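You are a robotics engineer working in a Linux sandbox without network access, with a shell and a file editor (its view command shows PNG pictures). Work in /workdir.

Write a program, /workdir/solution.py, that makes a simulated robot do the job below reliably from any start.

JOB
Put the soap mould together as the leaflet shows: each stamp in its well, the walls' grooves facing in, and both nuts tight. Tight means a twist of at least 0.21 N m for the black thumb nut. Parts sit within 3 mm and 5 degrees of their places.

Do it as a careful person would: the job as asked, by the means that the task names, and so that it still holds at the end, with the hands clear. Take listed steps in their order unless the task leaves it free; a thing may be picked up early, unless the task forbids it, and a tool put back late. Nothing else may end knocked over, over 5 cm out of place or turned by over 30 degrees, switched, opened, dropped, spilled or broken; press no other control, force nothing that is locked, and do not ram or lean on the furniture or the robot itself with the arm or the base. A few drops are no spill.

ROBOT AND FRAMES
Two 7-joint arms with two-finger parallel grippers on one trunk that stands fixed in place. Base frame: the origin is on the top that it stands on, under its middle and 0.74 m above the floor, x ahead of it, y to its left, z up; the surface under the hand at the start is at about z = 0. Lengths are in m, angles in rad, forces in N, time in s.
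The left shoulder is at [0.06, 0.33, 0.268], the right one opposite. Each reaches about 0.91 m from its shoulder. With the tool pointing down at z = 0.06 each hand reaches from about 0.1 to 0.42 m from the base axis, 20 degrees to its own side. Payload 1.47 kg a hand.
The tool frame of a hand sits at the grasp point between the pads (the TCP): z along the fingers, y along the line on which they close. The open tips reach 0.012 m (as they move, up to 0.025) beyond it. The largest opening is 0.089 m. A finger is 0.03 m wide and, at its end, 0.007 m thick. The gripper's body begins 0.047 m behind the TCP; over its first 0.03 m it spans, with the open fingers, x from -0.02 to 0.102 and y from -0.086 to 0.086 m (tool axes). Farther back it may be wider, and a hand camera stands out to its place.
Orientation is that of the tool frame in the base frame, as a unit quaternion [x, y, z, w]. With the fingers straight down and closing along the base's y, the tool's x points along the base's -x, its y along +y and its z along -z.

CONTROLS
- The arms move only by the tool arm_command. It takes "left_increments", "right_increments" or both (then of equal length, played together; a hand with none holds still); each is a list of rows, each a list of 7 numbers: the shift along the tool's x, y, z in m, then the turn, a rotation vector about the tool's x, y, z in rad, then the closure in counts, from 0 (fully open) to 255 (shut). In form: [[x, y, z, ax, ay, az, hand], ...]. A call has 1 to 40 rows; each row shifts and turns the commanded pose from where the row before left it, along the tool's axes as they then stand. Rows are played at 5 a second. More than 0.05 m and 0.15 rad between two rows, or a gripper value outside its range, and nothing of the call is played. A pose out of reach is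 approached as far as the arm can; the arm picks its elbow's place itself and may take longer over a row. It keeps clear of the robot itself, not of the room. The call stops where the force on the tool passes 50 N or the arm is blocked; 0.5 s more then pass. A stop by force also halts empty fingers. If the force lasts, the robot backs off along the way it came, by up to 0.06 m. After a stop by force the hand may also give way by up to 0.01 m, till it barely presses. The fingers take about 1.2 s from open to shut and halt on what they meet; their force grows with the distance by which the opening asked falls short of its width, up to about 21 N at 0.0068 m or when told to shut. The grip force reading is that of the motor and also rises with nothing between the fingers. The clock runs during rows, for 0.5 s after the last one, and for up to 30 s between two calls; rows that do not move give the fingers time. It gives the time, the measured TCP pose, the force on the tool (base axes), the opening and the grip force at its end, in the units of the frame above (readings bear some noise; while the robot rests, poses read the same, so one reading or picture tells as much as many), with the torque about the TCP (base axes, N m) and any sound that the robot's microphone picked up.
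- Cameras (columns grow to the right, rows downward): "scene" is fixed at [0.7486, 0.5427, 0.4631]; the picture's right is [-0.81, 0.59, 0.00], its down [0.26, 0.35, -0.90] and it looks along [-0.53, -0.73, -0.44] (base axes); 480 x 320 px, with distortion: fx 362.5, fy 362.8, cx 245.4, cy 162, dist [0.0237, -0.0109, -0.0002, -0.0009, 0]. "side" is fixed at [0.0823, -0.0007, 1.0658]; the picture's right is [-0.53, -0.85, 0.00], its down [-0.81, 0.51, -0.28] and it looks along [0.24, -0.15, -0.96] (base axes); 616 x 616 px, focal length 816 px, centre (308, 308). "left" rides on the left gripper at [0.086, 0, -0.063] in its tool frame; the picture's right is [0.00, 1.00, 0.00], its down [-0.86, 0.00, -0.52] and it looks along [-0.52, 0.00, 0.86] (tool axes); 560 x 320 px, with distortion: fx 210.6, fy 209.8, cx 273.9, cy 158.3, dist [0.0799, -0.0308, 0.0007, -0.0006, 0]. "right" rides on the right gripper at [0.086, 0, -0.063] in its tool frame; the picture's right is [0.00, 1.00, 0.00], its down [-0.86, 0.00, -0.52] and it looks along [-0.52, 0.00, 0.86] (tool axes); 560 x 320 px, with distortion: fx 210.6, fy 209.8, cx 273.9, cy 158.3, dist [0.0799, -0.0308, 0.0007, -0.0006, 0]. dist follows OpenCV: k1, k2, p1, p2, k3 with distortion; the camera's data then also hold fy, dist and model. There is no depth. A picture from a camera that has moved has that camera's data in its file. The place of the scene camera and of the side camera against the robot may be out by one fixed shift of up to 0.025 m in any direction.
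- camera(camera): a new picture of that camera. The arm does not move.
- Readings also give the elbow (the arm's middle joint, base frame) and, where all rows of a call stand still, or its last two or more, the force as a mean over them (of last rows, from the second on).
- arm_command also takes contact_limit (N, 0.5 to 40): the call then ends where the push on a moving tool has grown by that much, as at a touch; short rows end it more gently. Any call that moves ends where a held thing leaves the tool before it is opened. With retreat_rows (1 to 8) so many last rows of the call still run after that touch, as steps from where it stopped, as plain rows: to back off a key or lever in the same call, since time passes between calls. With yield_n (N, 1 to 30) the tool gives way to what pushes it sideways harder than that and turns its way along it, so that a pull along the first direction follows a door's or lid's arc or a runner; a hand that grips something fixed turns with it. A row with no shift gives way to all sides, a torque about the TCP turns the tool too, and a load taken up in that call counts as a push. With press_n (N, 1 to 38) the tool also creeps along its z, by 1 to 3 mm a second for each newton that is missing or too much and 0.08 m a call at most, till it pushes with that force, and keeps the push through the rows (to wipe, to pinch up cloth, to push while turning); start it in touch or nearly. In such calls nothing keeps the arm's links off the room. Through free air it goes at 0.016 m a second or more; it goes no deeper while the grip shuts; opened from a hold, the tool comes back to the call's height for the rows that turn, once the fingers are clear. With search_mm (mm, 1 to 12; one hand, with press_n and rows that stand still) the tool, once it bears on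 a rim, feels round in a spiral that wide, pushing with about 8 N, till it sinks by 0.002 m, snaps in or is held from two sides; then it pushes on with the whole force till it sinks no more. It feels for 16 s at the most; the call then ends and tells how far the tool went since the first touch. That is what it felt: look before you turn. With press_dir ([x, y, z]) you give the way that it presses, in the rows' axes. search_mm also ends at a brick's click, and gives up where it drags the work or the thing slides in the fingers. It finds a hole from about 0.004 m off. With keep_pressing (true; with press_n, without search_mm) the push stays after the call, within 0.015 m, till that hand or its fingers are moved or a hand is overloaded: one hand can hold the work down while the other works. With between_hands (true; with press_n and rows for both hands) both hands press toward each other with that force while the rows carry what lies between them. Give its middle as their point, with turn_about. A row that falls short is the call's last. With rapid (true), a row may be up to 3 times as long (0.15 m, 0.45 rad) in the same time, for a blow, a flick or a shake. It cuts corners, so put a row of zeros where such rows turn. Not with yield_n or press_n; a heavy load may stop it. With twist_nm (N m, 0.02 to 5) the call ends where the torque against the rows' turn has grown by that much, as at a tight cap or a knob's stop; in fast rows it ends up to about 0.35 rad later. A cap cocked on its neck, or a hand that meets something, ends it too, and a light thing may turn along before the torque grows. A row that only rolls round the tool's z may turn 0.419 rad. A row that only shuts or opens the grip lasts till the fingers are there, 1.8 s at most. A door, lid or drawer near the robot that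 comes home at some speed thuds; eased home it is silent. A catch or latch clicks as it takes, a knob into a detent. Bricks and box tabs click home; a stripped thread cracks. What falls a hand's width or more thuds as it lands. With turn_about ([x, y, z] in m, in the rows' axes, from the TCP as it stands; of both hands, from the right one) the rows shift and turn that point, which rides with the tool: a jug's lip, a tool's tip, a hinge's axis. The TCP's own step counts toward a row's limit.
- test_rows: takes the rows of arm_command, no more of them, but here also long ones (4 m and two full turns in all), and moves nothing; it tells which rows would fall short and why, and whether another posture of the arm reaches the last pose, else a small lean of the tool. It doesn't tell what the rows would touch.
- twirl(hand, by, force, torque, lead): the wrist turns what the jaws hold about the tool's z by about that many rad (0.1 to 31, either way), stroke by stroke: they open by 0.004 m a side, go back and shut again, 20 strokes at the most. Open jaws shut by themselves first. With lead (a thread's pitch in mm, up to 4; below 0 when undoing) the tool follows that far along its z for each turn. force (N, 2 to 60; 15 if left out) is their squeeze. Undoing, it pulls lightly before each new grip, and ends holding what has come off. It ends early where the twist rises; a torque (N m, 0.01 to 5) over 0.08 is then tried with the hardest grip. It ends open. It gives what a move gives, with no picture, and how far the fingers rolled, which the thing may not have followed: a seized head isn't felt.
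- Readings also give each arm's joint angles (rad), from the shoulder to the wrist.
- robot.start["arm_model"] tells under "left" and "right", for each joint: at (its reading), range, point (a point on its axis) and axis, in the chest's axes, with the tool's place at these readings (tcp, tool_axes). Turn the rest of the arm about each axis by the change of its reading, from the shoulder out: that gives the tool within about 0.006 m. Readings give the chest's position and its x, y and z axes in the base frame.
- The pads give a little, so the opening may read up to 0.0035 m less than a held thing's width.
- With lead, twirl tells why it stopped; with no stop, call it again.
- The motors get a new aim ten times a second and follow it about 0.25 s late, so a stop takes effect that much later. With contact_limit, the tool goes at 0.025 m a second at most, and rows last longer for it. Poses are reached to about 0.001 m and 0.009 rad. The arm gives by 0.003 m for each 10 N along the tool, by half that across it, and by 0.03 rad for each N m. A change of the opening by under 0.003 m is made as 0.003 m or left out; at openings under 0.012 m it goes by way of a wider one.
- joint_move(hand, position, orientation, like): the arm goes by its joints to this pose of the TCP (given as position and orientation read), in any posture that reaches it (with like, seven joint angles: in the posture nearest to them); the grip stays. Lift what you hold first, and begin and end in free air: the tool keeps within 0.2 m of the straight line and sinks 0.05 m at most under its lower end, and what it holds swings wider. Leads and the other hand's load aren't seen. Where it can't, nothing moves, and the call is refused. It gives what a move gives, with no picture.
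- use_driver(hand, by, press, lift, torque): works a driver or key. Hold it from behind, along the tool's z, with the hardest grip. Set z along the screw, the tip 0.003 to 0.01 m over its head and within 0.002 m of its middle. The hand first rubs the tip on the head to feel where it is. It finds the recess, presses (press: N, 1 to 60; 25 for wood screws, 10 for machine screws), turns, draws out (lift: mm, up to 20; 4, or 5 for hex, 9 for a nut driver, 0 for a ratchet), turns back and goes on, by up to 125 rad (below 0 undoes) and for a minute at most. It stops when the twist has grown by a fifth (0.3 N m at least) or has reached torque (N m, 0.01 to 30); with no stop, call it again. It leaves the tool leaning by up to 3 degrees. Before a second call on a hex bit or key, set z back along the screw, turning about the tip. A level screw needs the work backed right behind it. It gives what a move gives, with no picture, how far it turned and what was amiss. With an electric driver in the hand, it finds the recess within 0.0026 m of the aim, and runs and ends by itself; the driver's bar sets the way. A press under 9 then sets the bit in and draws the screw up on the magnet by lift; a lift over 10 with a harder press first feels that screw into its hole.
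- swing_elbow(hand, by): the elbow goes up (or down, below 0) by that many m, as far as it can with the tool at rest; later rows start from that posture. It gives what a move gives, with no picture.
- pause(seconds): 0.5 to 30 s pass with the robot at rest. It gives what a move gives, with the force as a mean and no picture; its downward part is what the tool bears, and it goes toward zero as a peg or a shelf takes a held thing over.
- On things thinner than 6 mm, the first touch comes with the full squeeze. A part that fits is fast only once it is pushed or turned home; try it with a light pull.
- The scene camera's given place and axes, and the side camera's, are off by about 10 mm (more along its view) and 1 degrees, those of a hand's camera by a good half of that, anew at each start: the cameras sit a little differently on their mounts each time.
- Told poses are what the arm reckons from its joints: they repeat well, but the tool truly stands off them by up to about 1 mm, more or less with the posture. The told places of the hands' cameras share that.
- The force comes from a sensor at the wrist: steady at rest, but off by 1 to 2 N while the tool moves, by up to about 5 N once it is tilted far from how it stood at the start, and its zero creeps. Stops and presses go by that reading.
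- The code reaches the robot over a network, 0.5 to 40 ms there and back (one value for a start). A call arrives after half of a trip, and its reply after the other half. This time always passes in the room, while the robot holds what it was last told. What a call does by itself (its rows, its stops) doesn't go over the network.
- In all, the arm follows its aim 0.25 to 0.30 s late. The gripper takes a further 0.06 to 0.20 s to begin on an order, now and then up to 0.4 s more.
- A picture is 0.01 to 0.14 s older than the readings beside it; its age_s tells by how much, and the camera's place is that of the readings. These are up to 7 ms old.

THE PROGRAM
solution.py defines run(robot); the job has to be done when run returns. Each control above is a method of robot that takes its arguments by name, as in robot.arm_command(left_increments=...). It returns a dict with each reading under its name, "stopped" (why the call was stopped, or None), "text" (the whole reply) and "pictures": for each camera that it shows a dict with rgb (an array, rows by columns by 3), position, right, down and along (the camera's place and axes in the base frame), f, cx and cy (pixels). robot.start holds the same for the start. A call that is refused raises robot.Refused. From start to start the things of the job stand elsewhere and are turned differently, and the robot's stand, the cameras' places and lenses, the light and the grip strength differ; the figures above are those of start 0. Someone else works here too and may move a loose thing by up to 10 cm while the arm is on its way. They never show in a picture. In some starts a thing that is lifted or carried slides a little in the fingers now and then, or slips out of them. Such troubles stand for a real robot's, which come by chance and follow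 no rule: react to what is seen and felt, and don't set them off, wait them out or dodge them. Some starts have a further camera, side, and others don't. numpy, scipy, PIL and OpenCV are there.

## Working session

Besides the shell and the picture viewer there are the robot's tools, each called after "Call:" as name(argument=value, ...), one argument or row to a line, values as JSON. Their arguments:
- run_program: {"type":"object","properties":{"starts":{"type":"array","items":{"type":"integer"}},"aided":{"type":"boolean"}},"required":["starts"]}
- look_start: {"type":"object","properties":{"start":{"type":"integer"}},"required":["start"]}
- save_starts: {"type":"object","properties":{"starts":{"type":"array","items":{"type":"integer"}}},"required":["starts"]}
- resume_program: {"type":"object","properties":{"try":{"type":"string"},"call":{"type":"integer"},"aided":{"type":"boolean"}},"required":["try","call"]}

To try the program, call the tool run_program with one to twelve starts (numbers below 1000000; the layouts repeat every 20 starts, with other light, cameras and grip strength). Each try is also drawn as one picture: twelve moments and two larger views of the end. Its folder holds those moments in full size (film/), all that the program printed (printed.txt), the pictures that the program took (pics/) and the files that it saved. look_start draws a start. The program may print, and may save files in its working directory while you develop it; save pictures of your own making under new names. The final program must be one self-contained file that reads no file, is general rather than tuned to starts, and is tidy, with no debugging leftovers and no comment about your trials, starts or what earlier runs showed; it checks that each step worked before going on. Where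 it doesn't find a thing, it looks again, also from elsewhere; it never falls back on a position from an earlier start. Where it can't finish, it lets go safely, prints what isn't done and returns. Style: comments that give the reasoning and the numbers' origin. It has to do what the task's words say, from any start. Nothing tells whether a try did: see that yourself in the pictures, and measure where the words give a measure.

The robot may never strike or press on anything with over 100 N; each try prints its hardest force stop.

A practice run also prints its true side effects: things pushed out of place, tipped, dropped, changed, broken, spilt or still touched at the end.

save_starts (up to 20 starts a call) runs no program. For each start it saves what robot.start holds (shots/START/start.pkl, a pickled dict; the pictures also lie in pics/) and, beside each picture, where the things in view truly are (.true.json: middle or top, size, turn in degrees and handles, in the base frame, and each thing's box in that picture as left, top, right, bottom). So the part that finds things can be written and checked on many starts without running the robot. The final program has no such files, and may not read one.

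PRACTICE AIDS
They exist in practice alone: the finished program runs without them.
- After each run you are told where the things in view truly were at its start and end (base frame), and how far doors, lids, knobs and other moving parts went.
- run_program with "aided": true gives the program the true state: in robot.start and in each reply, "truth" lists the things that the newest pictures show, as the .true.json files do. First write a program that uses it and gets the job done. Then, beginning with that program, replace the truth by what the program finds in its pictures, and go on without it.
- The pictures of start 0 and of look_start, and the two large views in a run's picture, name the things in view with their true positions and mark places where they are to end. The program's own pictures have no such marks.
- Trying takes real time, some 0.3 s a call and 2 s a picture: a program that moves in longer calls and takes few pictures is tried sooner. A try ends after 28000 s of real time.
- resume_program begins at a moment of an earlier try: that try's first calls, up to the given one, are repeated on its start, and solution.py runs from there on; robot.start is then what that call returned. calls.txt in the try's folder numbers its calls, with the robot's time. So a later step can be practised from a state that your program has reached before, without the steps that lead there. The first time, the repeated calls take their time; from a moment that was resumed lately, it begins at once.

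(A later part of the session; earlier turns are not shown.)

```bash
cd /workdir && cat src/20_view* src/30_find*
```

```text
# --------------------------------------------------------------------------------------
# Pictures and edge fits
# --------------------------------------------------------------------------------------

class View:
    """A picture of a hand camera. Its pose follows that hand's calibration."""

    def __init__(self, picture, hand):
        self.hand, self.opening = hand, hand.opening
        axes = np.array([picture["right"], picture["down"], picture["along"]], float).T
        # The place comes from the tool's reading, since moves are reckoned in that; the picture's
        # axes have more digits than the tool's quaternion.
        self.tool = shift(*hand.pose[:3, 3])
        self.tool[:3, :3] = Rotation.from_matrix(axes @ CAMERA_IN_TOOL[:3, :3].T).as_matrix()
        self.told = self.tool @ CAMERA_IN_TOOL
        self.focal = np.float32([picture["f"], picture.get("fy", picture["f"])])
        self.centre = np.float32([picture["cx"], picture["cy"]])
        self.dist = np.float32(picture.get("dist", np.zeros(5)))
        self.rgb = cv2.GaussianBlur(np.asarray(picture["rgb"], np.float32), (0, 0), 0.6)
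        self.mask_fingers()

    @property
    def pose(self):
        return self.told @ self.hand.mount

    def pixels(self, local):
        """Pixels of points given in the camera's frame."""
        depth = np.maximum(local[..., 2], 1e-3)
        x, y = local[..., 0] / depth, local[..., 1] / depth
        k1, k2, p1, p2, k3 = self.dist
        r2 = np.minimum(x * x + y * y, 2.6)     # past the corners the polynomial folds back
        gain = 1 + r2 * (k1 + r2 * (k2 + r2 * k3))
        bent = [x * gain + 2 * p1 * x * y + p2 * (r2 + 2 * x * x),
                y * gain + p1 * (r2 + 2 * y * y) + 2 * p2 * x * y]
        return np.stack(bent, -1) * self.focal + self.centre

    def project(self, points):
        return self.pixels(apply(inv(self.pose), points))

    def shows(self, pixels, border=3):
        """Which pixels lie in the picture and beside the fingers."""
        inner = np.clip(pixels, border, np.array(self.rgb.shape[1::-1]) - 1 - border)
        columns, rows = np.moveaxis(np.int32(inner.round()), -1, 0)
        return (inner == pixels).all(-1) & (self.fingers[rows, columns] == 0)

    def sample(self, pixels):
        pixels = pixels.astype(np.float32)
        return cv2.remap(self.rgb, pixels[..., 0], pixels[..., 1], cv2.INTER_LINEAR, borderMode=cv2.BORDER_REPLICATE)

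    def mask_fingers(self):
        self.fingers = np.zeros(self.rgb.shape[:2], np.uint8)
        to_camera = inv(CAMERA_IN_TOOL @ self.hand.mount)
        for box in finger_boxes(self.opening):
            corners = self.pixels(apply(to_camera, box.grown(0.7 * MM).corners()))
            cv2.fillConvexPoly(self.fingers, cv2.convexHull(np.int32(corners.round())), 1)

    def from_above(self, grid):
        """The picture as it falls on a grid of points, and where it shows them."""
        to_camera = np.float32(inv(self.pose))
        local = grid @ to_camera[:3, :3].T + to_camera[:3, 3]
        pixels = self.pixels(local)
        return self.sample(pixels), self.shows(pixels) & (local[..., 2] > 0.02)

    def edge_offsets(self, pixels, normals, reach):
        """For each pixel, how far along its normal the best edge lies, and how strong that is."""
        steps = np.arange(-reach - 1.0, reach + 1.01, 0.5)
        line = pixels[:, None] + steps[:, None] * normals[:, None]
        along = normals[:, None, ::-1] * [1, -1]
        profile = sum(self.sample(line + k * along) for k in (-1, 0, 1)) / 3
        slope = np.linalg.norm(profile[:, 2:] - profile[:, :-2], axis=2)
        before, here, after = slope[:, :-2], slope[:, 1:-1], slope[:, 2:]
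        steps = steps[2:-2]
        nearness = np.exp(-(steps / reach) ** 2)
        merit = np.sqrt(here) * nearness * ((here >= before) & (here > after))
        best = np.arange(len(pixels)), merit.argmax(1)
        curve = np.minimum(before[best] - 2 * here[best] + after[best], -1e-6)
        offsets = steps[best[1]] + np.clip(0.25 * (before[best] - after[best]) / curve, -0.25, 0.25)
        # Grain and contrast both grow with the root of the brightness, so shade does not matter.
        strength = here[best] / np.sqrt(profile.mean((1, 2)) + 10) * (merit[best] > 0)
        return offsets, strength


class Fit:
    """A pose found in pictures: 'support' is the share of the expected edges that are there."""

    def __init__(self, pose, support, count):
        self.pose, self.support, self.count = pose, support, count


def edge_terms(view, shape, pose, reach, others=()):
    """Compares a shape's visible edges with a picture.

    Gives the edge points, their offsets in pixels, their weights, the edges' strengths, and how
    the offsets change as the points shift in the shape's frame.
    """
    to_camera = inv(view.pose) @ pose
    eye = inv(to_camera)[:3, 3]
    points, tangents, weights = shape.visible_edges(eye)
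    local = apply(to_camera, points)
    pixels = view.pixels(local)
    keep = view.shows(pixels, reach + 2) & (local[:, 2] > 0.02)
    for box in others:
        keep[keep] = ~box.hides(apply(pose, points[keep]), view.pose[:3, 3])
    points, tangents, weights, local, pixels = (a[keep] for a in (points, tangents, weights, local, pixels))
    if not len(points):
        return points, weights, weights, weights, points
    rates = np.stack([view.pixels(local + 1e-5 * to_camera[:3, k]) - pixels for k in range(3)], -1) / 1e-5
    running = np.einsum("nij,nj->ni", rates, tangents)
    normals = unit(running)[:, ::-1] * [1, -1]
    offsets, strength = view.edge_offsets(pixels, normals, reach)
    # Points that crowd into one pixel tell no more than one would.
    weights = weights * np.minimum(1, np.linalg.norm(running, axis=1) * shape.spacing / 2)
    return points, offsets, weights, strength, np.einsum("ni,nij->nj", normals, rates)


def fit(views, shape, start, spread, reaches=(5, 3.5, 2.5, 2, 1.5), others=(), mount_of=None, motions=()):
    """Draws a shape onto its edges in the views, by Gauss-Newton steps with a shrinking search.

    'spread' tells how far the pose may be from 'start' along and about the shape's axes, and
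    'motions' are steps that it may have made besides. With 'mount_of', that hand's camera mount
    is fitted as well.
    """
    mount_spread = [8 * MM] * 3 + [1 * DEG] * 3     # "a good half" of 10 mm and 1 degree
    variance = np.diag(np.r_[spread, mount_spread] ** 2)
    variance[:6, :6] += sum(np.outer(motion, motion) for motion in motions)
    stiffness = np.linalg.inv(variance)
    pose, support, count = start, 0.0, 0.0
    for reach in reaches if views else ():
        rates, offsets, weights, strengths = [], [], [], []
        for view in views:
            points, offset, weight, strength, rate = edge_terms(view, shape, pose, reach, others)
            to_camera = inv(view.pose) @ pose
            seen_rate = rate @ to_camera[:3, :3].T * (view.hand is mount_of)
            rates.append(np.c_[rate, np.cross(points, rate),
                               -seen_rate, -np.cross(apply(to_camera, points), seen_rate)])
            offsets.append(offset), weights.append(weight), strengths.append(strength)
        rates, offsets, weights, strengths = map(np.concatenate, (rates, offsets, weights, strengths))
        count = weights.sum()
        if count < 5:
            return Fit(start, 0.0, count)
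        trust = strengths ** 2 / (strengths ** 2 + 0.4 ** 2)
        away = np.r_[six_of(inv(start) @ pose), six_of(mount_of.mount) if mount_of else np.zeros(6)]
        change = np.zeros(12)
        for _ in range(6):
            left = offsets - rates @ change
            weight = weights * trust / (1 + (left / (0.3 * reach)) ** 2)
            change = np.linalg.solve((rates.T * weight) @ rates + stiffness,
                                     (rates.T * weight) @ offsets - stiffness @ away)
        pose = pose @ step(change[:6])
        if mount_of:
            mount_of.mount = mount_of.mount @ step(change[6:])
        support = (weights * trust * np.exp(-(left / 0.9) ** 2)).sum() / count
    return Fit(pose, support, count)


def edge_field(image):
    """Edge directions as doubled angles, so that clutter and edges off the plane cancel in a mean."""
    image = np.sqrt(image + 10)
    gx, gy = cv2.Sobel(image, -1, 0, 1) / 8, cv2.Sobel(image, -1, 1, 0) / 8
    xx, yy, xy = (np.einsum("ijk,ijk->ij", a, b) for a, b in ((gx, gx), (gy, gy), (gx, gy)))
    return (xx - yy + 2j * xy) / (xx + yy + 0.2 ** 2)


class Plan:
    """Several views laid over the x-y plane of a frame, as a map with x down its rows."""

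    def __init__(self, views, frame, area, pitch):
        self.views, self.frame, self.pitch = views, frame @ shift(area[0], area[2]), pitch
        self.steps = np.arange(0, area[1] - area[0], pitch), np.arange(0, area[3] - area[2], pitch)
        self.edges = self.mean(edge_field)

    def mean(self, measure):
        """The mean of a measure over the views that show a place; what only one shows counts for less."""
        x, y = np.meshgrid(*self.steps, indexing="ij")
        grid = np.float32(apply(self.frame, np.stack([x, y, 0 * x], -1)))
        total, self.count = 0, np.float32(0)
        for view in self.views:
            image, seen = view.from_above(grid)
            total, self.count = total + measure(image) * seen, self.count + seen
        return total / (self.count + np.float32(0.3))

    def match(self, outline, yaws):
        """For each place, how well the outline (points, tangents, weights) fits, and at which yaw."""
        points, tangents, weights = outline
        margin = int(np.hypot(*points[:, :2].T).max() / self.pitch) + 2
        size = [fft.next_fast_len(count + margin) for count in self.edges.shape]
        spectrum = fft.fft2(np.complex64(self.edges), size)
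        best, best_yaw = np.full(self.edges.shape, -1.0), np.zeros(self.edges.shape)
        for yaw in yaws:
            cells = np.int32(np.round(apply(turn(EZ, yaw), points)[:, :2] / self.pitch))
            template = np.zeros(size, np.complex64)
            np.add.at(template, tuple(cells.T), -weights * np.exp(2j * (np.arctan2(*tangents.T[1::-1]) + yaw)))
            score = fft.ifft2(spectrum * fft.fft2(template).conj()).real[:best.shape[0], :best.shape[1]]
            score = score / weights[weights > 0].sum()
            best_yaw[score > best] = yaw
            best = np.maximum(best, score)
        return best, best_yaw

    def peaks(self, score, yaws, least, most, apart=8 * MM):
        """The scores and poses of the best places."""
        size = 2 * int(apart / self.pitch) + 1
        cells = np.argwhere((score >= cv2.dilate(score, np.ones((size, size), np.uint8))) & (score > least))
        return [(score[row, column], self.frame @ shift(row * self.pitch, column * self.pitch) @ turn(EZ, yaws[row, column]))
                for row, column in cells[np.argsort(-score[tuple(cells.T)])][:most]]


# --------------------------------------------------------------------------------------
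# Finding things
# --------------------------------------------------------------------------------------

TABLE = (0.05, 0.62, -0.72, 0.66)       # the ranges of x and y that the hands reach
SURE, PLAUSIBLE, DOUBTFUL = 0.6, 0.45, 0.3      # for the share of a thing's edges that are seen
PLAIN = 0.017                           # a motif's lines are 3 to 10 % darker, grain under 1 %
LEVEL = [8 * MM, 8 * MM, 0.3 * MM, 0.1 * DEG, 0.1 * DEG, 3 * DEG]   # spread of what stands on the table


def levelled(pose, height):
    return shift(*pose[:2, 3], height) @ turn(EZ, yaw_of(pose))


def squared(pose):
    """The nearest pose that has one of its axes upright."""
    up = pose[2, :3]
    axis = np.sign(up) * (np.arange(3) == abs(up).argmax())
    return pose @ turn(unit(np.cross(axis, up)), np.arccos(min(axis @ up, 1)))


def around(point, kinds):
    """The area in which a part that was at a point may be now; things get moved by up to 0.1 m."""
    return np.repeat(point[:2], 2) + np.array([-1, 1, -1, 1]) * (0.14 + max(kind.length for kind in kinds) / 2)


def find_base(views, others=()):
    """The best fit of the base in any one view, since a camera not yet calibrated misjudges distances."""
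    points, tangents, weights = BASE.outline(np.eye(4))
    starts = []
    for view in views:
        plan = Plan([view], shift(z=BASE_TOP), TABLE, 4 * MM)
        score, yaws = plan.match((points, tangents, np.ones_like(weights)), np.arange(0, 180, 3) * DEG)
        starts += [(score, view, pose) for score, pose in plan.peaks(score, yaws, 0.1, 2)]
    fits = [fit([view], BASE, pose, [8 * MM] * 3 + [1 * DEG] * 3, (5, 4, 3, 2, 1.5), others)
            for _, view, pose in sorted(starts, key=lambda start: -start[0])[:10]]
    return max(fits, key=lambda found: found.support * min(found.count, 200), default=None)


def calibrate(hand, views, base):
    """Fits a hand's camera mount to the base, from the middle view outwards; gives the base's fit."""
    middle = len(views) // 2
    for some in (views[middle:middle + 1], views[middle - 1:middle + 2], views, views):
        found = fit(some, BASE, levelled(base, BASE_TOP), LEVEL, (12, 9, 6, 4, 3, 2) if len(some) < len(views)
                    else (6, 4, 3, 2, 1.5, 1.5), mount_of=hand)
        base = found.pose
    return found


def find_leaflet(views):
    """The leaflet's pose, or None. It leans back by 30 degrees somewhere ahead of the base."""
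    starts = []
    for foot in np.arange(0.38, 0.62, 0.008):
        plan = Plan(views, shift(foot) @ LEAFLET_SLOPE, (-0.02, 0.32, -0.55, 0.45), 4 * MM)
        starts += plan.peaks(*plan.match(LEAFLET.outline(np.eye(4)), np.arange(-8, 9, 2) * DEG), 0.15, 1)
    fits = [fit(views, LEAFLET, pose, [10 * MM] * 3 + [2 * DEG] * 3)
            for _, pose in sorted(starts, key=lambda start: -start[0])[:3]]
    best = max(fits, key=lambda found: found.support, default=None)
    return best.pose if best and best.support > 0.3 else None


def find_fixture(views, shape, height):
    """The boxes of something that stands on the table with its outline at a height, if it is to be seen."""
    plan = Plan(views, shift(z=height), TABLE, 3 * MM)
    starts = plan.peaks(*plan.match(shape.outline(np.eye(4)), np.arange(0, 180, 2) * DEG), 0.15, 3)
    fits = [fit(nearest_views(views, pose[:3, 3]), shape, pose @ turn(EZ, half), LEVEL)
            for _, pose in starts for half in (0, np.pi)]
    best = max(fits, key=lambda found: found.support, default=None)
    dev("fixture", [round(s[0], 2) for s in starts], [round(f.support, 2) for f in fits], best and best.pose)  # dev
    return moved(shape.boxes, best.pose) if best and best.support > PLAUSIBLE else []


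class Thing:
    """A part where it was seen; 'quality' tells how well its edges and its colour were there."""

    def __init__(self, kind, pose, quality=1.0, count=0.0):
        self.kind, self.pose, self.quality, self.count = kind, pose, quality, count
        self.failures = 0

    @property
    def place(self):
        return self.pose[:3, 3]

    @property
    def tilt(self):
        return np.arccos(min(abs(self.pose[2, 2]), 1))

    @property
    def underside(self):
        return self.place[2] - self.kind.below_middle(self.pose)

    def boxes(self):
        return moved(self.kind.shape.boxes, self.pose)


def nearest_views(views, point, most=6):
    """The closest views that show a point, all of one hand, as the arms disagree by a little."""
    views = sorted((view for view in views if view.shows(view.project(point[None]), 10)[0]
                    and (point - view.pose[:3, 3]) @ view.pose[:3, 2] > 0),
                   key=lambda view: np.linalg.norm(view.pose[:3, 3] - point))
    by_hand = [[view for view in views if view.hand is hand][:most] for hand in {view.hand for view in views}]
    return max(by_hand, default=[],
               key=lambda some: sum(np.linalg.norm(view.pose[:3, 3] - point) ** -2 for view in some))


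def colour_share(views, kind, pose, others=()):
    points = apply(pose, kind.core)
    points = points[points[:, 2] >= np.median(points[:, 2]) - 2 * MM]
    hits = []
    for view in views:
        pixels = view.project(points)
        keep = view.shows(pixels)
        for box in others:
            keep &= ~box.hides(points, view.pose[:3, 3])
        hits += list(kind.coloured(view.sample(pixels[None]))[0, keep])
    return np.mean(hits) if hits else 0.0


def relief(views, stamp):
    """How deep the fine dark lines on a stamp's upper face are, as a share of its brightness."""
    x, y = np.meshgrid(*[np.arange(-14, 14.1, 0.5) * MM] * 2)
    pose = disc_pose(stamp.place, stamp.pose[:3, 2])
    grid, inner = np.float32(apply(pose, np.stack([x, y, 0 * x + 6.5 * MM], -1))), np.hypot(x, y) < 12 * MM
    depths = []
    for view in views:
        image, seen = view.from_above(grid)
        if seen.all() and unit(view.pose[:3, 3] - stamp.place) @ pose[:3, 2] > 0.5:
            # Petals are outlined by lines under 4 mm wide; the edges of shadows leave no trace in this.
            lines = cv2.morphologyEx(cv2.GaussianBlur(np.log(image.mean(-1) + 5), (0, 0), 1.2), cv2.MORPH_BLACKHAT,
                                     cv2.getStructuringElement(cv2.MORPH_ELLIPSE, (9, 9)))
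            depths.append(np.percentile(lines[inner], 92))
    dev("  relief", np.array(depths) * 100)  # dev
    return np.median(depths) if depths else np.inf


def examine(views, kind, start, spread, others=(), reaches=(5, 3.5, 2.5, 2, 1.5), motions=()):
    """Fits a part near a start pose, either way round."""
    others = [box for box in others
              if np.linalg.norm(box.pose[:3, 3] - start[:3, 3]) < np.linalg.norm(box.half) + kind.length / 2 + 0.08]
    fits = [fit(views, kind.shape, start @ twin, spread, reaches, others, motions=motions) for twin in kind.twins]
    best = max(fits, key=lambda found: found.support)
    colour = min(1, colour_share(views, kind, best.pose, others) / 0.6)
    return Thing(kind, best.pose, best.support * colour, best.count)


def rests(kind):
    """The ways a part may lie, the likelier first: its attitudes and the heights of its top.

    It lies on the table or on the felt of the tray or rack, 8 mm higher; the bar also on its
    supports. Discs that are tilted or on edge are tried from wherever their colour shows.
    """
    floors = np.array([16, 8, 0] if kind is BAR else [8, 0]) * MM
    attitudes = [np.eye(4)] + ([turn(EX, np.pi / 2)] if len(kind.twins) > 1 else [])
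    return [(attitude, floors + 2 * kind.below_middle(attitude)) for attitude in attitudes]


def mean_at(volume, offsets):
    """For each cell, the mean of the cells at these offsets from it."""
    total = np.zeros_like(volume)
    for offset in np.int32(offsets.round()):
        here, there = (tuple(slice(max(way * cells, 0), count + min(way * cells, 0))
                             for cells, count in zip(offset, volume.shape)) for way in (-1, 1))
        total[here] += volume[there]
    return total / len(offsets)


class Search:
    """Looks for parts in an area of the table, in the given views. A thorough search allows for
    parts that have fallen, and may lie at any slant on the mould or on each other."""

    def __init__(self, views, area=TABLE, thorough=False):
        self.views, self.area, self.thorough, self.plans = views, area, thorough, {}

    def plan(self, height):
        level = round(height / (2 * MM))
        if level not in self.plans:
            self.plans[level] = Plan(self.views, shift(z=level * 2 * MM), self.area, 1.5 * MM)
        return self.plans[level]

    def colours(self, kind, plan, radius):
        return cv2.GaussianBlur(plan.mean(kind.coloured), (0, 0), radius / plan.pitch)

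    def outlines(self, kind, attitude, tops):
        down = shift(z=-kind.below_middle(attitude)) @ attitude
        yaws = [0] if kind.round else np.arange(0, np.pi, 6 * MM / kind.length)
        starts = []
        for top in tops:
            plan = self.plan(top)
            score, yaw = plan.match(kind.shape.outline(down), yaws)
            colour = np.minimum(1, 2 * self.colours(kind, plan, 6 * MM if kind.round else 1.5 * MM))
            starts += [(score, shift(z=top - pose[2, 3]) @ pose @ down)
                       for score, pose in plan.peaks(score * colour, yaw, 0.2, 8)]
        return [pose for _, pose in sorted(starts, key=lambda start: -start[0])]

    def blobs(self, kind):
        """Places where a disc's colour stands out, the clearest first. Felt has the nut's colour but is less dark."""
        peaks = []
        for height in (0.016, 0.044, 0.06, 0.086) if self.thorough else (0.016,):
            plan = self.plan(height)
            score = self.colours(kind, plan, 6 * MM)
            if kind is NUT:
                bright = plan.mean(lambda image: np.log(image.max(-1) + 10))
                inner, outer = (cv2.GaussianBlur(bright, (0, 0), radius / plan.pitch) for radius in (6 * MM, 18 * MM))
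                score = score * (outer - inner) * (plan.count > 1)
            else:
                score = score - self.colours(kind, plan, 18 * MM)
            peaks += plan.peaks(score, 0 * score, 0.08, 8)
        return [pose for _, pose in sorted(peaks, key=lambda peak: -peak[0])]

    def tumbled(self, kind, place, others):
        """The best fit of a disc at any tilt."""
        views = nearest_views(self.views, place, 4)
        starts = [shift(*place) @ turn(EZ, yaw * DEG) @ turn(EX, tilt * DEG)
                  for tilt, turns in ((0, 1), (25, 8), (55, 8), (90, 4)) for yaw in 45 * np.arange(turns)]
        spread = [6 * MM] * 3 + [15 * DEG] * 3
        fits = sorted((fit(views, kind.shape, start, spread, (5, 3.5, 2.5)) for start in starts),
                      key=lambda found: -found.support)
        return max((examine(nearest_views(self.views, place), kind, found.pose, spread, others, (3, 2, 1.5))
                    for found in fits[:3]), key=lambda thing: thing.quality)

    def strewn(self, kind, others):
        """Poses at any slant in which a long part's upper three long edges would explain edges in the views."""
        cell = np.array([4, 3, 3]) * MM
        plans = [Plan(self.views, shift(z=z), self.area, cell[1]) for z in np.arange(0, 0.115, cell[0])]
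        stack = np.array([plan.edges for plan in plans], np.complex64)
        cells = np.moveaxis(np.indices(stack.shape), 0, -1) * cell + [0, self.area[0], self.area[2]]
        places = np.float32(cells[..., [1, 2, 0]])
        for box in others:
            stack[(abs(apply(inv(box.pose), places)) < box.half + 2 * MM).all(-1)] = 0
        axis = np.linspace(-0.42, 0.42, 13)[:, None] * kind.length * EX
        section = np.array([(0, a, b) for a in (-0.5, 0.5) for b in (-0.5, 0.5)]) * kind.size
        starts = []
        for yaw in np.arange(0, np.pi, 9 * MM / kind.length):
            along = (-stack * np.complex64(np.exp(-2j * yaw))).real
            for slope in np.arange(-36, 37, 4) * DEG:
                attitudes = [turn(EZ, yaw) @ turn(EY, slope) @ turn(EX, roll) for roll in np.arange(0, 180, 15) * DEG]
                lines = mean_at(along, apply(attitudes[0], axis)[:, [2, 0, 1]] / cell)
                # Most directions have no long edge at all.
                for attitude in attitudes if lines.max() > 0.3 else ():
                    corners = apply(attitude, section)
                    score = mean_at(lines, corners[corners[:, 2].argsort()[1:]][:, [2, 0, 1]] / cell)
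                    best = np.unravel_index(score.argmax(), score.shape)
                    starts.append((score[best], shift(*places[best]) @ attitude))
        kept = []
        for _, pose in sorted(starts, key=lambda start: -start[0]):
            if len(kept) < 60 and all(distance(pose, other, 0.04) > 0.014 for other in kept):
                kept.append(pose)
        return kept

    def slanted(self, kind, starts, others):
        """The best fits of a long part from rough poses. Its parallel edges let a fit catch on the
        wrong ones, so the better fits are nudged in every way until they get no better."""
        spread = [8 * MM, 4 * MM, 4 * MM, 10 * DEG, 3 * DEG, 3 * DEG]
        nudges = [step(size * way) for way in np.diag([7 * MM, 4 * MM, 4 * MM, 15 * DEG, 3 * DEG, 3 * DEG])
                  for size in (-2, -1, 1, 2)]

        def tried(starts):
            return sorted((examine(nearest_views(self.views, start[:3, 3], 4), kind, start, spread, others, (5, 3.5, 2.5, 1.5))
                           for start in starts), key=lambda thing: -thing.quality)

        for thing in tried(starts)[:5]:
            for _ in range(4):
                better = tried(thing.pose @ nudge for nudge in nudges)[0]
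                if better.quality < thing.quality + 0.02:
                    break
                thing = better
            yield thing

    def find(self, kind, count, others):
        """Up to 'count' parts of a kind that lie clear of the boxes in 'others', the best first."""
        found = []

        def free(thing):
            return clearance(thing.boxes(), others) > -3 * MM and -6 * MM < thing.underside < (0.1 if self.thorough else 0.03)

        def best(least):
            kept = []
            for thing in sorted(found, key=lambda thing: -thing.quality):
                if thing.quality > least and all(clearance(thing.boxes(), other.boxes()) > -3 * MM for other in kept):
                    kept.append(thing)
            return kept[:count]

        for attitude, tops in rests(kind):
            if len(best(SURE)) < count:
                tilt = 15 * DEG if kind.round else 4 * DEG
                starts = [start for start in self.outlines(kind, attitude, tops) if free(Thing(kind, start))]
                found += filter(free, (examine(nearest_views(self.views, start[:3, 3]), kind, start,
                                               [4 * MM] * 3 + [tilt] * 3, others) for start in starts[:2 * count + 4]))
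        if kind.round and (self.thorough or len(best(SURE)) < count):
            sure = [box for thing in best(SURE) for box in thing.boxes()]
            places = [pose[:3, 3] for pose in self.blobs(kind) if clearance([Box(pose, [MM] * 3)], others + sure) > 0]
            found += filter(free, (self.tumbled(kind, place, others) for place in places[:count + 2 + 6 * self.thorough]))
        elif self.thorough:
            found += filter(free, self.slanted(kind, self.strewn(kind, others), others))
        self.found = found  # dev
        return best(DOUBTFUL)


def disc_pose(place, normal):
    """A disc's pose with its z up and its x level."""
    normal = normal * (1 if normal[2] >= 0 else -1)
    yaw = np.arctan2(normal[0], -normal[1]) if normal[2] < np.cos(0.5 * DEG) else 0
    return shift(*place) @ turn(EZ, yaw) @ turn(EX, np.arccos(min(normal[2], 1)))
```

```bash
cd /workdir && cat src/50_hand* src/55_grips*
```

```text
# --------------------------------------------------------------------------------------
# Moving a hand
# --------------------------------------------------------------------------------------

CAMERA_IN_TOOL = np.array([[0.0, -0.8563, -0.5164, 0.086],
                           [1.0, 0.0, 0.0, 0.0],
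                           [0.0, -0.5164, 0.8563, -0.063],
                           [0.0, 0.0, 0.0, 1.0]])
COUNTS = [255, 225, 200, 150, 100, 50, 0]                       # closure against opening, as read
OPENINGS = [0.0, 0.0101, 0.0187, 0.0367, 0.0538, 0.0722, 0.0889]
WIDE = OPENINGS[-1]
SAFE = 0.125            # above the studs with the nuts on them, the tallest things but the leaflet
ELBOW_OUT = 0.40        # the forearm stands 0.11 out from the elbow, and furniture may be near


class Mishap(Exception):
    """A step did not work out; the part is looked for anew and the step is tried again."""


class Impasse(Exception):
    """The job cannot go on."""


class Blocked(Mishap):
    """A hand did not get to a pose."""


class Slip(Mishap):
    def __init__(self, kind, pose):
        super().__init__(f"the {kind.name} slipped out of the fingers")
        self.kind, self.pose = kind, pose


class Load:
    """A part in the fingers, with its pose in the tool's frame."""

    def __init__(self, kind, grip, pose):
        self.kind, self.grip, self.pose = kind, grip, pose

    def follow(self, view):
        """Corrects the pose if a picture shows that the part has slid; tells whether it has.

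        One view tells little about depth. But between the pads a part can only sink and swing, and
        it is taken to have done the least that explains the picture. A disc's swing does no harm.
        """
        to_part, start = inv(self.pose), view.tool @ self.pose
        down, axis = to_part[:3, :3] @ unit(view.tool[2, :3] * [-1, 0, -1]), to_part[:3, 1]
        pads = apply(to_part, [0, 0, tip_reach(self.grip.width) - 8 * MM])
        # Besides, a plate may be gripped a little off its place, and a disc's rounded edges make it look farther off.
        slack = -2.5 * unit(apply(inv(start), view.pose[:3, 3])) if self.kind.round else 0.8 * np.cross(down, axis)
        motions = np.array([np.r_[slack * MM, 0, 0, 0], np.r_[down * MM, 0, 0, 0], np.r_[np.cross(pads, axis), axis] * DEG])

        def slid(slack, sink, swing):
            return shift(*pads) @ turn(axis, swing * DEG) @ shift(*-pads) @ step(np.dot([slack, sink], motions[:2]))

        def best(guesses, spreads):
            fits = [fit([view], self.kind.shape, start @ slid(*guess), [0.2 * MM] * 3 + [0.1 * DEG] * 3, (4, 3, 2, 1.5),
                        motions=motions * np.array(spreads)[:, None]) for guess in itertools.product(*guesses)]
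            found = max(fits, key=lambda found: found.support * min(found.count, 0.8 * fits[0].count))
            return found.support, *np.linalg.lstsq(motions.T, six_of(inv(start) @ found.pose), rcond=None)[0][1:]

        still = best([(0, 1, -1), [0], [0]], [1, 0, 0])
        sunk = best([(0, 1, -1), (2, 4, 6, 8), [0]], [1, 1.5, 0])
        swung = still if self.kind.round else best([[0], (1, -2, 4, 7), (3, -3, 6, -6, 9, -9, 12, -12)], [1, 1.5, 2])
        dev("  in hand", np.array(still), np.array(sunk), np.array(swung))  # dev
        if swung[0] > max(still[0], sunk[0]) + 0.12 and abs(swung[2]) > 2.5:
            self.pose = self.pose @ slid(0, *swung[1:])
        elif sunk[0] > still[0] + 0.1 and sunk[1] > 2:
            self.pose = self.pose @ slid(0, sunk[1], 0)
        else:
            return False
        dev("  SLID", to_part @ self.pose)  # dev
        return True


def raised(pose, height):
    return shift(z=height) @ pose


def way_out(tool):
    """The steepest way out from between the pads."""
    return unit(EZ - tool[2, 1] * tool[:3, 1])


def line(begin, end, pace=0.03, spin=0.12):
    """The poses of the rows that lead straight from one pose to another."""
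    way, roll = end[:3, 3] - begin[:3, 3], six_of(inv(begin) @ end)[3:]
    count = int(np.ceil(max(np.linalg.norm(way) / pace, np.linalg.norm(roll) / spin, 1) - 1e-6))
    return [shift(*(t * way)) @ begin @ turn(roll, t) for t in np.arange(1, count + 1) / count]


def looking(at, yaw, lean, distance):
    """The tool pose that has a point in the middle of its picture. A lean raises the camera's side."""
    pose = pointing_down([0, 0, 0], yaw) @ turn(EY, lean)
    camera = pose @ CAMERA_IN_TOOL
    return shift(*(np.asarray(at) - distance * camera[:3, 2] - camera[:3, 3])) @ pose


class Arm:
    """The joints of one arm. Left to itself, the arm swings its elbow out as the tool turns and
    does not mind the room, so long ways are gone by the joints, in postures chosen here."""

    def __init__(self, start, name):
        model = start["arm_model"][name]
        self.at, self.range, self.axes = (np.array(model[key], float) for key in ("at", "range", "axis"))
        self.points = np.array(model["point"]) + start["chest position"]
        self.tool = shift(*np.add(model["tcp"], start["chest position"]))
        self.tool[:3, :3] = Rotation.from_matrix(np.transpose(model["tool_axes"])).as_matrix()
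        self.shoulder = self.points[0]
        self.side = np.sign(self.shoulder[1])
        # Elbow and wrist keep off their stops and off the straight line, so that rows can go on from there.
        self.range += [0.12, -0.12]
        self.range[3], self.range[5, 0] = (0.25, 3.12), 0.12

    def bearing(self, point):
        return np.arctan2(*(point[:2] - self.shoulder[:2])[::-1])

    def radius(self, point):
        return np.linalg.norm(point[:2] - self.shoulder[:2])

    def outside(self, point, radius):
        """The point, moved away from the shoulder's axis if it is nearer than that."""
        return point + (point - self.shoulder) * [1, 1, 0] * max(0, radius / self.radius(point) - 1)

    def links(self, joints):
        """The joints' points and axes and the tool's pose at these angles."""
        motion, points, axes = np.eye(4), [], []
        for point, axis, angle in zip(self.points, self.axes, joints - self.at):
            points.append(motion[:3, :3] @ point + motion[:3, 3])
            axes.append(motion[:3, :3] @ axis)
            joint = turn(axis, angle)
            joint[:3, 3] = point - joint[:3, :3] @ point
            motion = motion @ joint
        return np.array(points), np.array(axes), motion @ self.tool

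    def solve(self, pose, joints):
        """Newton steps to a pose with the third joint held; gives the angles or None."""
        joints, free = np.array(joints, float), [0, 1, 3, 4, 5, 6]
        for _ in range(25):
            points, axes, tool = self.links(joints)
            error = np.r_[pose[:3, 3] - tool[:3, 3], cv2.Rodrigues(pose[:3, :3] @ tool[:3, :3].T)[0].ravel()]
            if abs(error).max() < 1e-3:
                joints = wrap(joints)
                return joints if ((self.range[:, 0] < joints) & (joints < self.range[:, 1])).all() else None
            rates = np.c_[np.cross(axes, tool[:3, 3] - points), axes][free]
            change = np.linalg.solve(rates @ rates.T + 1e-4 * np.eye(6), rates @ error)
            joints[free] += change / max(1, abs(change).max() / 0.6)
        return None

    def elbow_out(self, joints):
        return self.side * self.links(joints)[0][3, 1]

    def wrist_turn(self, pose):
        """About the last joint's angle: the way out from the shoulder against the camera's side."""
        sideways = pose[:3, 0] + np.cross(EZ, pose[:3, 1])
        return wrap(self.bearing(pose[:3, 3]) - np.arctan2(sideways[1], sideways[0]))

    def posture(self, pose, like=None):
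        """The angles for a pose, with the elbow as in 'like' or as upright as may be; else None."""
        bearing = self.bearing(pose[:3, 3] - 0.2 * pose[:3, 2])
        guesses = [[bearing, -0.2, swivel, 2.0, 0, 1.3, self.wrist_turn(pose)]
                   for swivel in (0, 0.35, -0.35, 0.7, -0.7, 1.05, -1.05)]
        for guess in guesses if like is None else [like] + guesses:
            joints = self.solve(pose, guess)
            # Inwards the camera's pole stands between the arms.
            if joints is not None and 0.16 < self.elbow_out(joints) < ELBOW_OUT:
                return joints
        return None

    def route(self, begin, end, boxes, obstacles, splits=3):
        """Postures that lead from one to another, going straight in the joints, or None."""
        way = [begin + t * (end - begin) for t in np.linspace(0, 1, 13)]
        tools = [self.links(joints)[2] for joints in way]
        swept = [moved(boxes, tool) for tool in tools]
        # Nowhere on the way may things be much worse than they are at its ends.
        margins = np.array([(lowest(some) - SAFE + 0.01, clearance(some, obstacles) - 0.015,
                             ELBOW_OUT + 0.015 - self.elbow_out(joints)) for some, joints in zip(swept, way)])
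        if (margins >= np.minimum(0, np.minimum(margins[0], margins[-1]) - 2 * MM)).all():
            return [end]
        for lift in (0.03, 0.09) if splits else ():
            middle = tools[6].copy()
            middle[:3, 3] = self.outside((tools[0][:3, 3] + tools[-1][:3, 3]) / 2, 0.27) + lift * EZ
            between = self.posture(middle)
            first = between is not None and self.route(begin, between, boxes, obstacles, splits - 1)
            second = first and self.route(between, end, boxes, obstacles, splits - 1)
            if second:
                return first + second
        return None


class Hand(Arm):
    """An arm at work. Rows count from the commanded pose, so that is tracked as 'aim'."""

    def __init__(self, robot, name):
        super().__init__(robot.start, name)
        self.robot, self.name = robot, name
        self.closure = 0
        self.mount = np.eye(4)      # where the camera truly sits, against where it is told to
        self.load = None
        self.note(robot.start)
        self.aim = self.pose.copy()

    def note(self, reply):
        self.reply = reply
        self.pose = shift(*reply[self.name + "_position"])
        self.pose[:3, :3] = Rotation.from_quat(reply[self.name + "_orientation"]).as_matrix()
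        self.joints = np.array(reply[self.name + "_joint angles"])
        self.opening = reply[self.name + "_opening"]
        self.force = np.array(reply.get(self.name + "_mean force", reply[self.name + "_ft_force"]))
        self.torque = np.array(reply[self.name + "_wrist_torque"])  # dev
        return reply

    def check_load(self):
        if self.load and self.opening < 0.4 * self.load.grip.width:
            load, self.load = self.load, None
            raise Slip(load.kind, self.pose @ load.pose)

    def held(self):
        return moved(self.load.kind.shape.boxes, self.load.pose) if self.load else []

    def boxes(self):
        return gripper_boxes(self.opening) + self.held()

    def over(self, tool):
        """The pose above this one at which the hand and its load are at a safe height."""
        return raised(tool, max(0, SAFE - lowest(moved(self.boxes(), tool))))

    def rows(self, poses):
        steps = [[*map(float, six_of(inv(a) @ b)), self.closure] for a, b in zip([self.aim] + poses, poses)]
        return {self.name + "_increments": steps}

    def play(self, poses, **options):
        """Runs through the poses; tells whether it got to the end."""
        poses = [pose for begin, end in zip([self.aim] + poses, poses) for pose in line(begin, end)]
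        for first in range(0, len(poses), 40):
            part = poses[first:first + 40]
            reply = self.note(self.robot.arm_command(**self.rows(part), **options))
            done = not reply["stopped"] and "hand out of reach" not in reply["text"]
            if "row's line" in (reply["stopped"] or ""):
                passed = [self.aim] + [pose for begin, end in zip([self.aim] + part, part)
                                       for pose in line(begin, end, 0.2 * MM)]
                self.aim = min(passed, key=lambda pose: np.linalg.norm(pose[:3, 3] - self.pose[:3, 3]))
            else:
                self.aim = part[-1] if done else self.pose.copy()
            self.check_load()
            if not done:
                return False
        return True

    def move(self, target, pace=0.03, settle=0, **options):
        """Goes straight. The arm needs two rows at rest to settle for a picture."""
        return self.play(line(self.aim, target, pace) + [target] * settle, **options)

    def reaches(self, target):
        return "every row is in reach" in self.robot.test_rows(**self.rows(line(self.aim, target)))["text"]

    def rise(self):
        if lowest(moved(self.boxes(), self.aim)) < SAFE - 5 * MM:
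            self.move(self.over(self.aim))

    def travel(self, target, obstacles, like=None):
        """Goes to a pose by way of a safe height."""
        self.rise()
        end = self.posture(target, like)
        route = end is not None and self.route(self.joints, end, self.boxes(), obstacles)
        if not route:
            raise Blocked(f"the {self.name} hand has no way to {target[:3, 3].round(2)}")
        for joints in route:
            pose = target if joints is end else self.links(joints)[2]
            try:
                reply = self.note(self.robot.joint_move(
                    hand=self.name, position=pose[:3, 3].tolist(), like=joints.tolist(),
                    orientation=Rotation.from_matrix(pose[:3, :3]).as_quat().tolist()))
            except self.robot.Refused as refusal:
                raise Blocked(f"the {self.name} hand may not go to {pose[:3, 3].round(2)}: {refusal}")
            self.aim = self.pose.copy() if reply["stopped"] else pose
            self.check_load()
            if reply["stopped"]:
                raise Blocked(f"the {self.name} hand was stopped: {reply['stopped']}")

    def open_to(self, width):
        self.load = None
        self.closure = int(round(np.interp(width, OPENINGS, COUNTS)))
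        self.play([self.aim])

    def twirl(self, **options):
        reply = self.note(self.robot.twirl(hand=self.name, **options))
        self.aim, self.closure = self.pose.copy(), int(np.interp(self.opening, OPENINGS, COUNTS))
        return reply

    def look(self):
        return View(self.robot.camera(camera=self.name)["pictures"][self.name], self)


# --------------------------------------------------------------------------------------
# Choosing grips
# --------------------------------------------------------------------------------------

class Grip:
    """A way to hold a part: the tool's pose in the part's frame and the width between the pads."""

    def __init__(self, tips, width, cost, straight):
        self.tool, self.width, self.cost, self.straight = tips @ shift(z=-tip_reach(width)), width, cost, straight


@cache
def grips_of(kind):
    """Every grip that is worth a try. Leaning about the closing line takes the wrist away from the
    shoulder for parts close to it; grips off the middle dodge neighbours."""
    grips, down = [], turn(EX, np.pi)
    if kind.round:
        # A stamp stands 9.5 mm out of its well, and the tips have to stay above the base.
        depths = np.array([13, 9, 6] if kind is NUT else [8, 6, 4.5]) * MM
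        for face in [np.eye(4)] if kind is NUT else [np.eye(4), down]:
            for lean in np.array([0, 12, -12, 24, -24, 36, -36, 50, -50, 70, -70, 90]) * DEG:
                for rank, depth in enumerate(depths):
                    past = (depth - kind.height / 2) * np.cos(lean) + (6 * MM if abs(lean) > 60 * DEG else 0)
                    # Sideways, the low corner of a leaning finger comes nearer to the middle.
                    for aside in {0, 8 * MM * np.sign(lean)}:
                        grips.append(Grip(face @ down @ turn(EY, lean) @ shift(aside, 0, past), kind.width,
                                          rank ** 2 + abs(lean) + 40 * abs(aside), lean == 0))
        # One that stands on its edge in a tight place can also be taken by its faces.
        return grips + [Grip(turn(EX, np.pi / 2) @ shift(z=kind.width / 2 - depth) @ down, kind.height, 1, False)
                        for depth in (0.02, 0.012)]
    end = kind.length / 2 - 10 * MM
    offsets = [x for x in np.array([0, 14, 27, 40, 55]) * MM if x < end - 5 * MM] + [end] * (kind is not BAR)
    for quarter in range(4):
        width, height = (kind.height, kind.width) if quarter % 2 else (kind.width, kind.height)
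        # The shallowest grip keeps the fingers' ribs out of a narrow gap.
        for rank, depth in enumerate(sorted({min(depth * MM, height - 1.2 * MM) for depth in (18, 13, 7)}, reverse=True)):
            for offset in {side * x for x in offsets for side in (-1, 1)}:
                for lean in np.array([0, 10, -10, 20, -20, 30, -30]) * DEG:
                    for yaw in (0, np.pi):
                        tips = (turn(EX, quarter * np.pi / 2) @ shift(offset, 0, height / 2 - depth)
                                @ turn(EZ, yaw) @ down @ turn(EY, lean))
                        grips.append(Grip(tips, width, 1.5 * rank ** 2 + (offset / 0.03) ** 2 + abs(lean), lean == 0))
    return grips


class Hold:
    """A hand at a part: the tool's pose, the arm's posture, how wide the fingers open there, and a cost."""

    def __init__(self, hand, grip, tool, opening, cost, joints=None):
        self.hand, self.grip, self.tool, self.opening, self.cost, self.joints = hand, grip, tool, opening, cost, joints


def is_barred(barred, hand, tool):
    return any(other is hand and distance(bad, tool) < 8 * MM for other, bad in barred)


class Site:
    """Where a part is to be taken or left: the poses it may have there and what stands around.

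    'gaps' are the gaps between pad and part to try for the open fingers, the widest first.
    """

    def __init__(self, kind, poses, obstacles, floor, gaps, barred=(), costs=None, steepest=42 * DEG):
        self.kind, self.floor, self.gaps, self.barred, self.steepest = kind, floor, gaps, barred, steepest
        self.poses = np.array([pose @ alike for pose in poses for alike in kind.alike])
        self.costs = np.repeat(costs or [0] * len(poses), len(kind.alike))
        place = poses[0][:3, 3]
        self.obstacles = [box for box in obstacles
                          if np.linalg.norm((box.pose[:3, 3] - place)[:2]) < np.linalg.norm(box.half) + 0.3]

    def tools(self, grip):
        """The tool's poses for a grip that come from above, with the cost of their slant."""
        tools = self.poses @ grip.tool
        tilts, slopes = np.arccos(np.clip(-tools[:, 2, 2], -1, 1)), np.arcsin(abs(tools[:, 2, 1]).clip(0, 1))
        good = (tilts < self.steepest) & (slopes < (9 * DEG if self.kind.round else self.steepest))
        return list(zip(tools[good], (self.costs + (tilts / (20 * DEG)) ** 2 + (slopes / (6 * DEG)) ** 2 * self.kind.round)[good]))

    def least(self, grip):
        return min((cost for _, cost in self.tools(grip)), default=np.inf)

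    def hold(self, hand, grip, limit=np.inf):
        """The cheapest hold with a grip that is free and in reach, or None."""
        holds = []
        for tool, cost in self.tools(grip):
            if (cost > limit or lowest(moved(finger_boxes(grip.width), tool)) < self.floor
                    or is_barred(self.barred, hand, tool)):
                continue
            cost += (hand.wrist_turn(tool) / 2.4) ** 4
            # Things that are not looked for, as the bin, are up to 0.07 high.
            cost += (max(0, 0.075 - lowest([CAMERA_BOX.moved(tool)])) / 0.02) ** 2
            for gap in self.gaps:
                opening = max(grip.width + 2 * gap, 0.0135)   # narrower openings are reached by way of a wider one
                room = clearance(moved(gripper_boxes(opening), tool), self.obstacles)
                if room > min(1.2 * MM, gap / 2):
                    holds.append(Hold(hand, grip, tool, opening, cost + (5 * MM / min(room, gap + MM, 0.012)) ** 2))
                if room > gap:
                    break
        for hold in sorted((hold for hold in holds if hold.cost < limit), key=lambda hold: hold.cost):
            hold.joints = hand.posture(hold.tool)
            above = raised(hold.tool, SAFE + self.kind.height - lowest(moved(finger_boxes(grip.width), hold.tool)) - 0.018)
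            if hold.joints is not None and hand.posture(above, hold.joints) is not None:
                hold.cost += 6 * abs(hold.joints[2]) + (max(0, hold.joints[3] - 2.95) / 0.12) ** 2
                return hold
        return None


def direct_way(hands, grips, source, target):
    """The cheapest pair of holds that takes a part from one site to another in one grip, or None."""
    best, limit = None, np.inf
    for least, grip in sorted(((grip.cost + source.least(grip) + target.least(grip), grip) for grip in grips),
                              key=lambda pair: pair[0]):
        for hand in hands:
            if least + 1 >= limit:
                return best
            take = source.hold(hand, grip, limit - grip.cost)
            leave = take and target.hold(hand, grip, limit - grip.cost - take.cost)
            if leave and grip.cost + take.cost + leave.cost < limit:
                best, limit = (take, leave), grip.cost + take.cost + leave.cost
    return best


def best_holds(hand, grips, site, most):
    holds = []
    for grip in sorted(grips, key=lambda grip: grip.cost + site.least(grip)):
        if len(holds) < most and np.isfinite(site.least(grip)):
            holds += filter(None, [site.hold(hand, grip)])
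    return holds


def meeting(first, second):
    """A pose for a part, midway between the arms, at which each hand can have its tool pose on it."""
    (_, left), (_, right) = sorted((first, second), key=lambda pair: -pair[0].side)
    across = unit(right[:3, 2] - left[:3, 2])
    upright = np.eye(4)
    upright[:3, :3] = Rotation.align_vectors([EY], [across])[0].as_matrix()
    poses = [shift(0.36, 0, 0.23) @ turn(EY, angle * DEG) @ upright for angle in range(0, 360, 15)]
    # The hands should come from above and have their cameras turned away from the arms.
    for pose in sorted(poses, key=lambda pose: (pose @ (left + right))[2, 2] - 0.2 * (pose @ (left + right))[0, 0])[:8]:
        if all(hand.posture(pose @ tool @ shift(z=back)) is not None for hand, tool in (first, second) for back in (0, -0.07)):
            return pose
    return None


def handover_way(hands, grips, source, target):
    """For a part that lies on its side or upside down: a hold to take it, a grip for the other hand
    from the side that is to be up, and the part's pose as it changes hands. None if there is none."""
    kind, options = source.kind, []
    for giver, taker in (hands, hands[::-1]):
        leaves = best_holds(taker, [grip for grip in grips if grip.straight], target, 10)
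        for take in best_holds(giver, [grip for grip in grips if grip.straight or kind.round], source, 60) if leaves else ():
            giving = moved(gripper_boxes(take.opening), take.grip.tool)
            for leave in leaves:
                for alike in kind.alike:
                    tool = alike @ leave.grip.tool
                    room = clearance(giving, moved(gripper_boxes(leave.grip.width + 0.02), tool))
                    if room > 2 * MM:
                        cost = take.cost + 0.1 * take.grip.cost + leave.cost + leave.grip.cost + (0.02 / room) ** 2
                        options.append((cost, take, leave, tool))
    for _, take, leave, tool in sorted(options, key=lambda option: option[0])[:40]:
        pose = meeting((take.hand, take.grip.tool), (leave.hand, tool))
        if pose is not None:
            return take, leave, tool, pose
    return None
```

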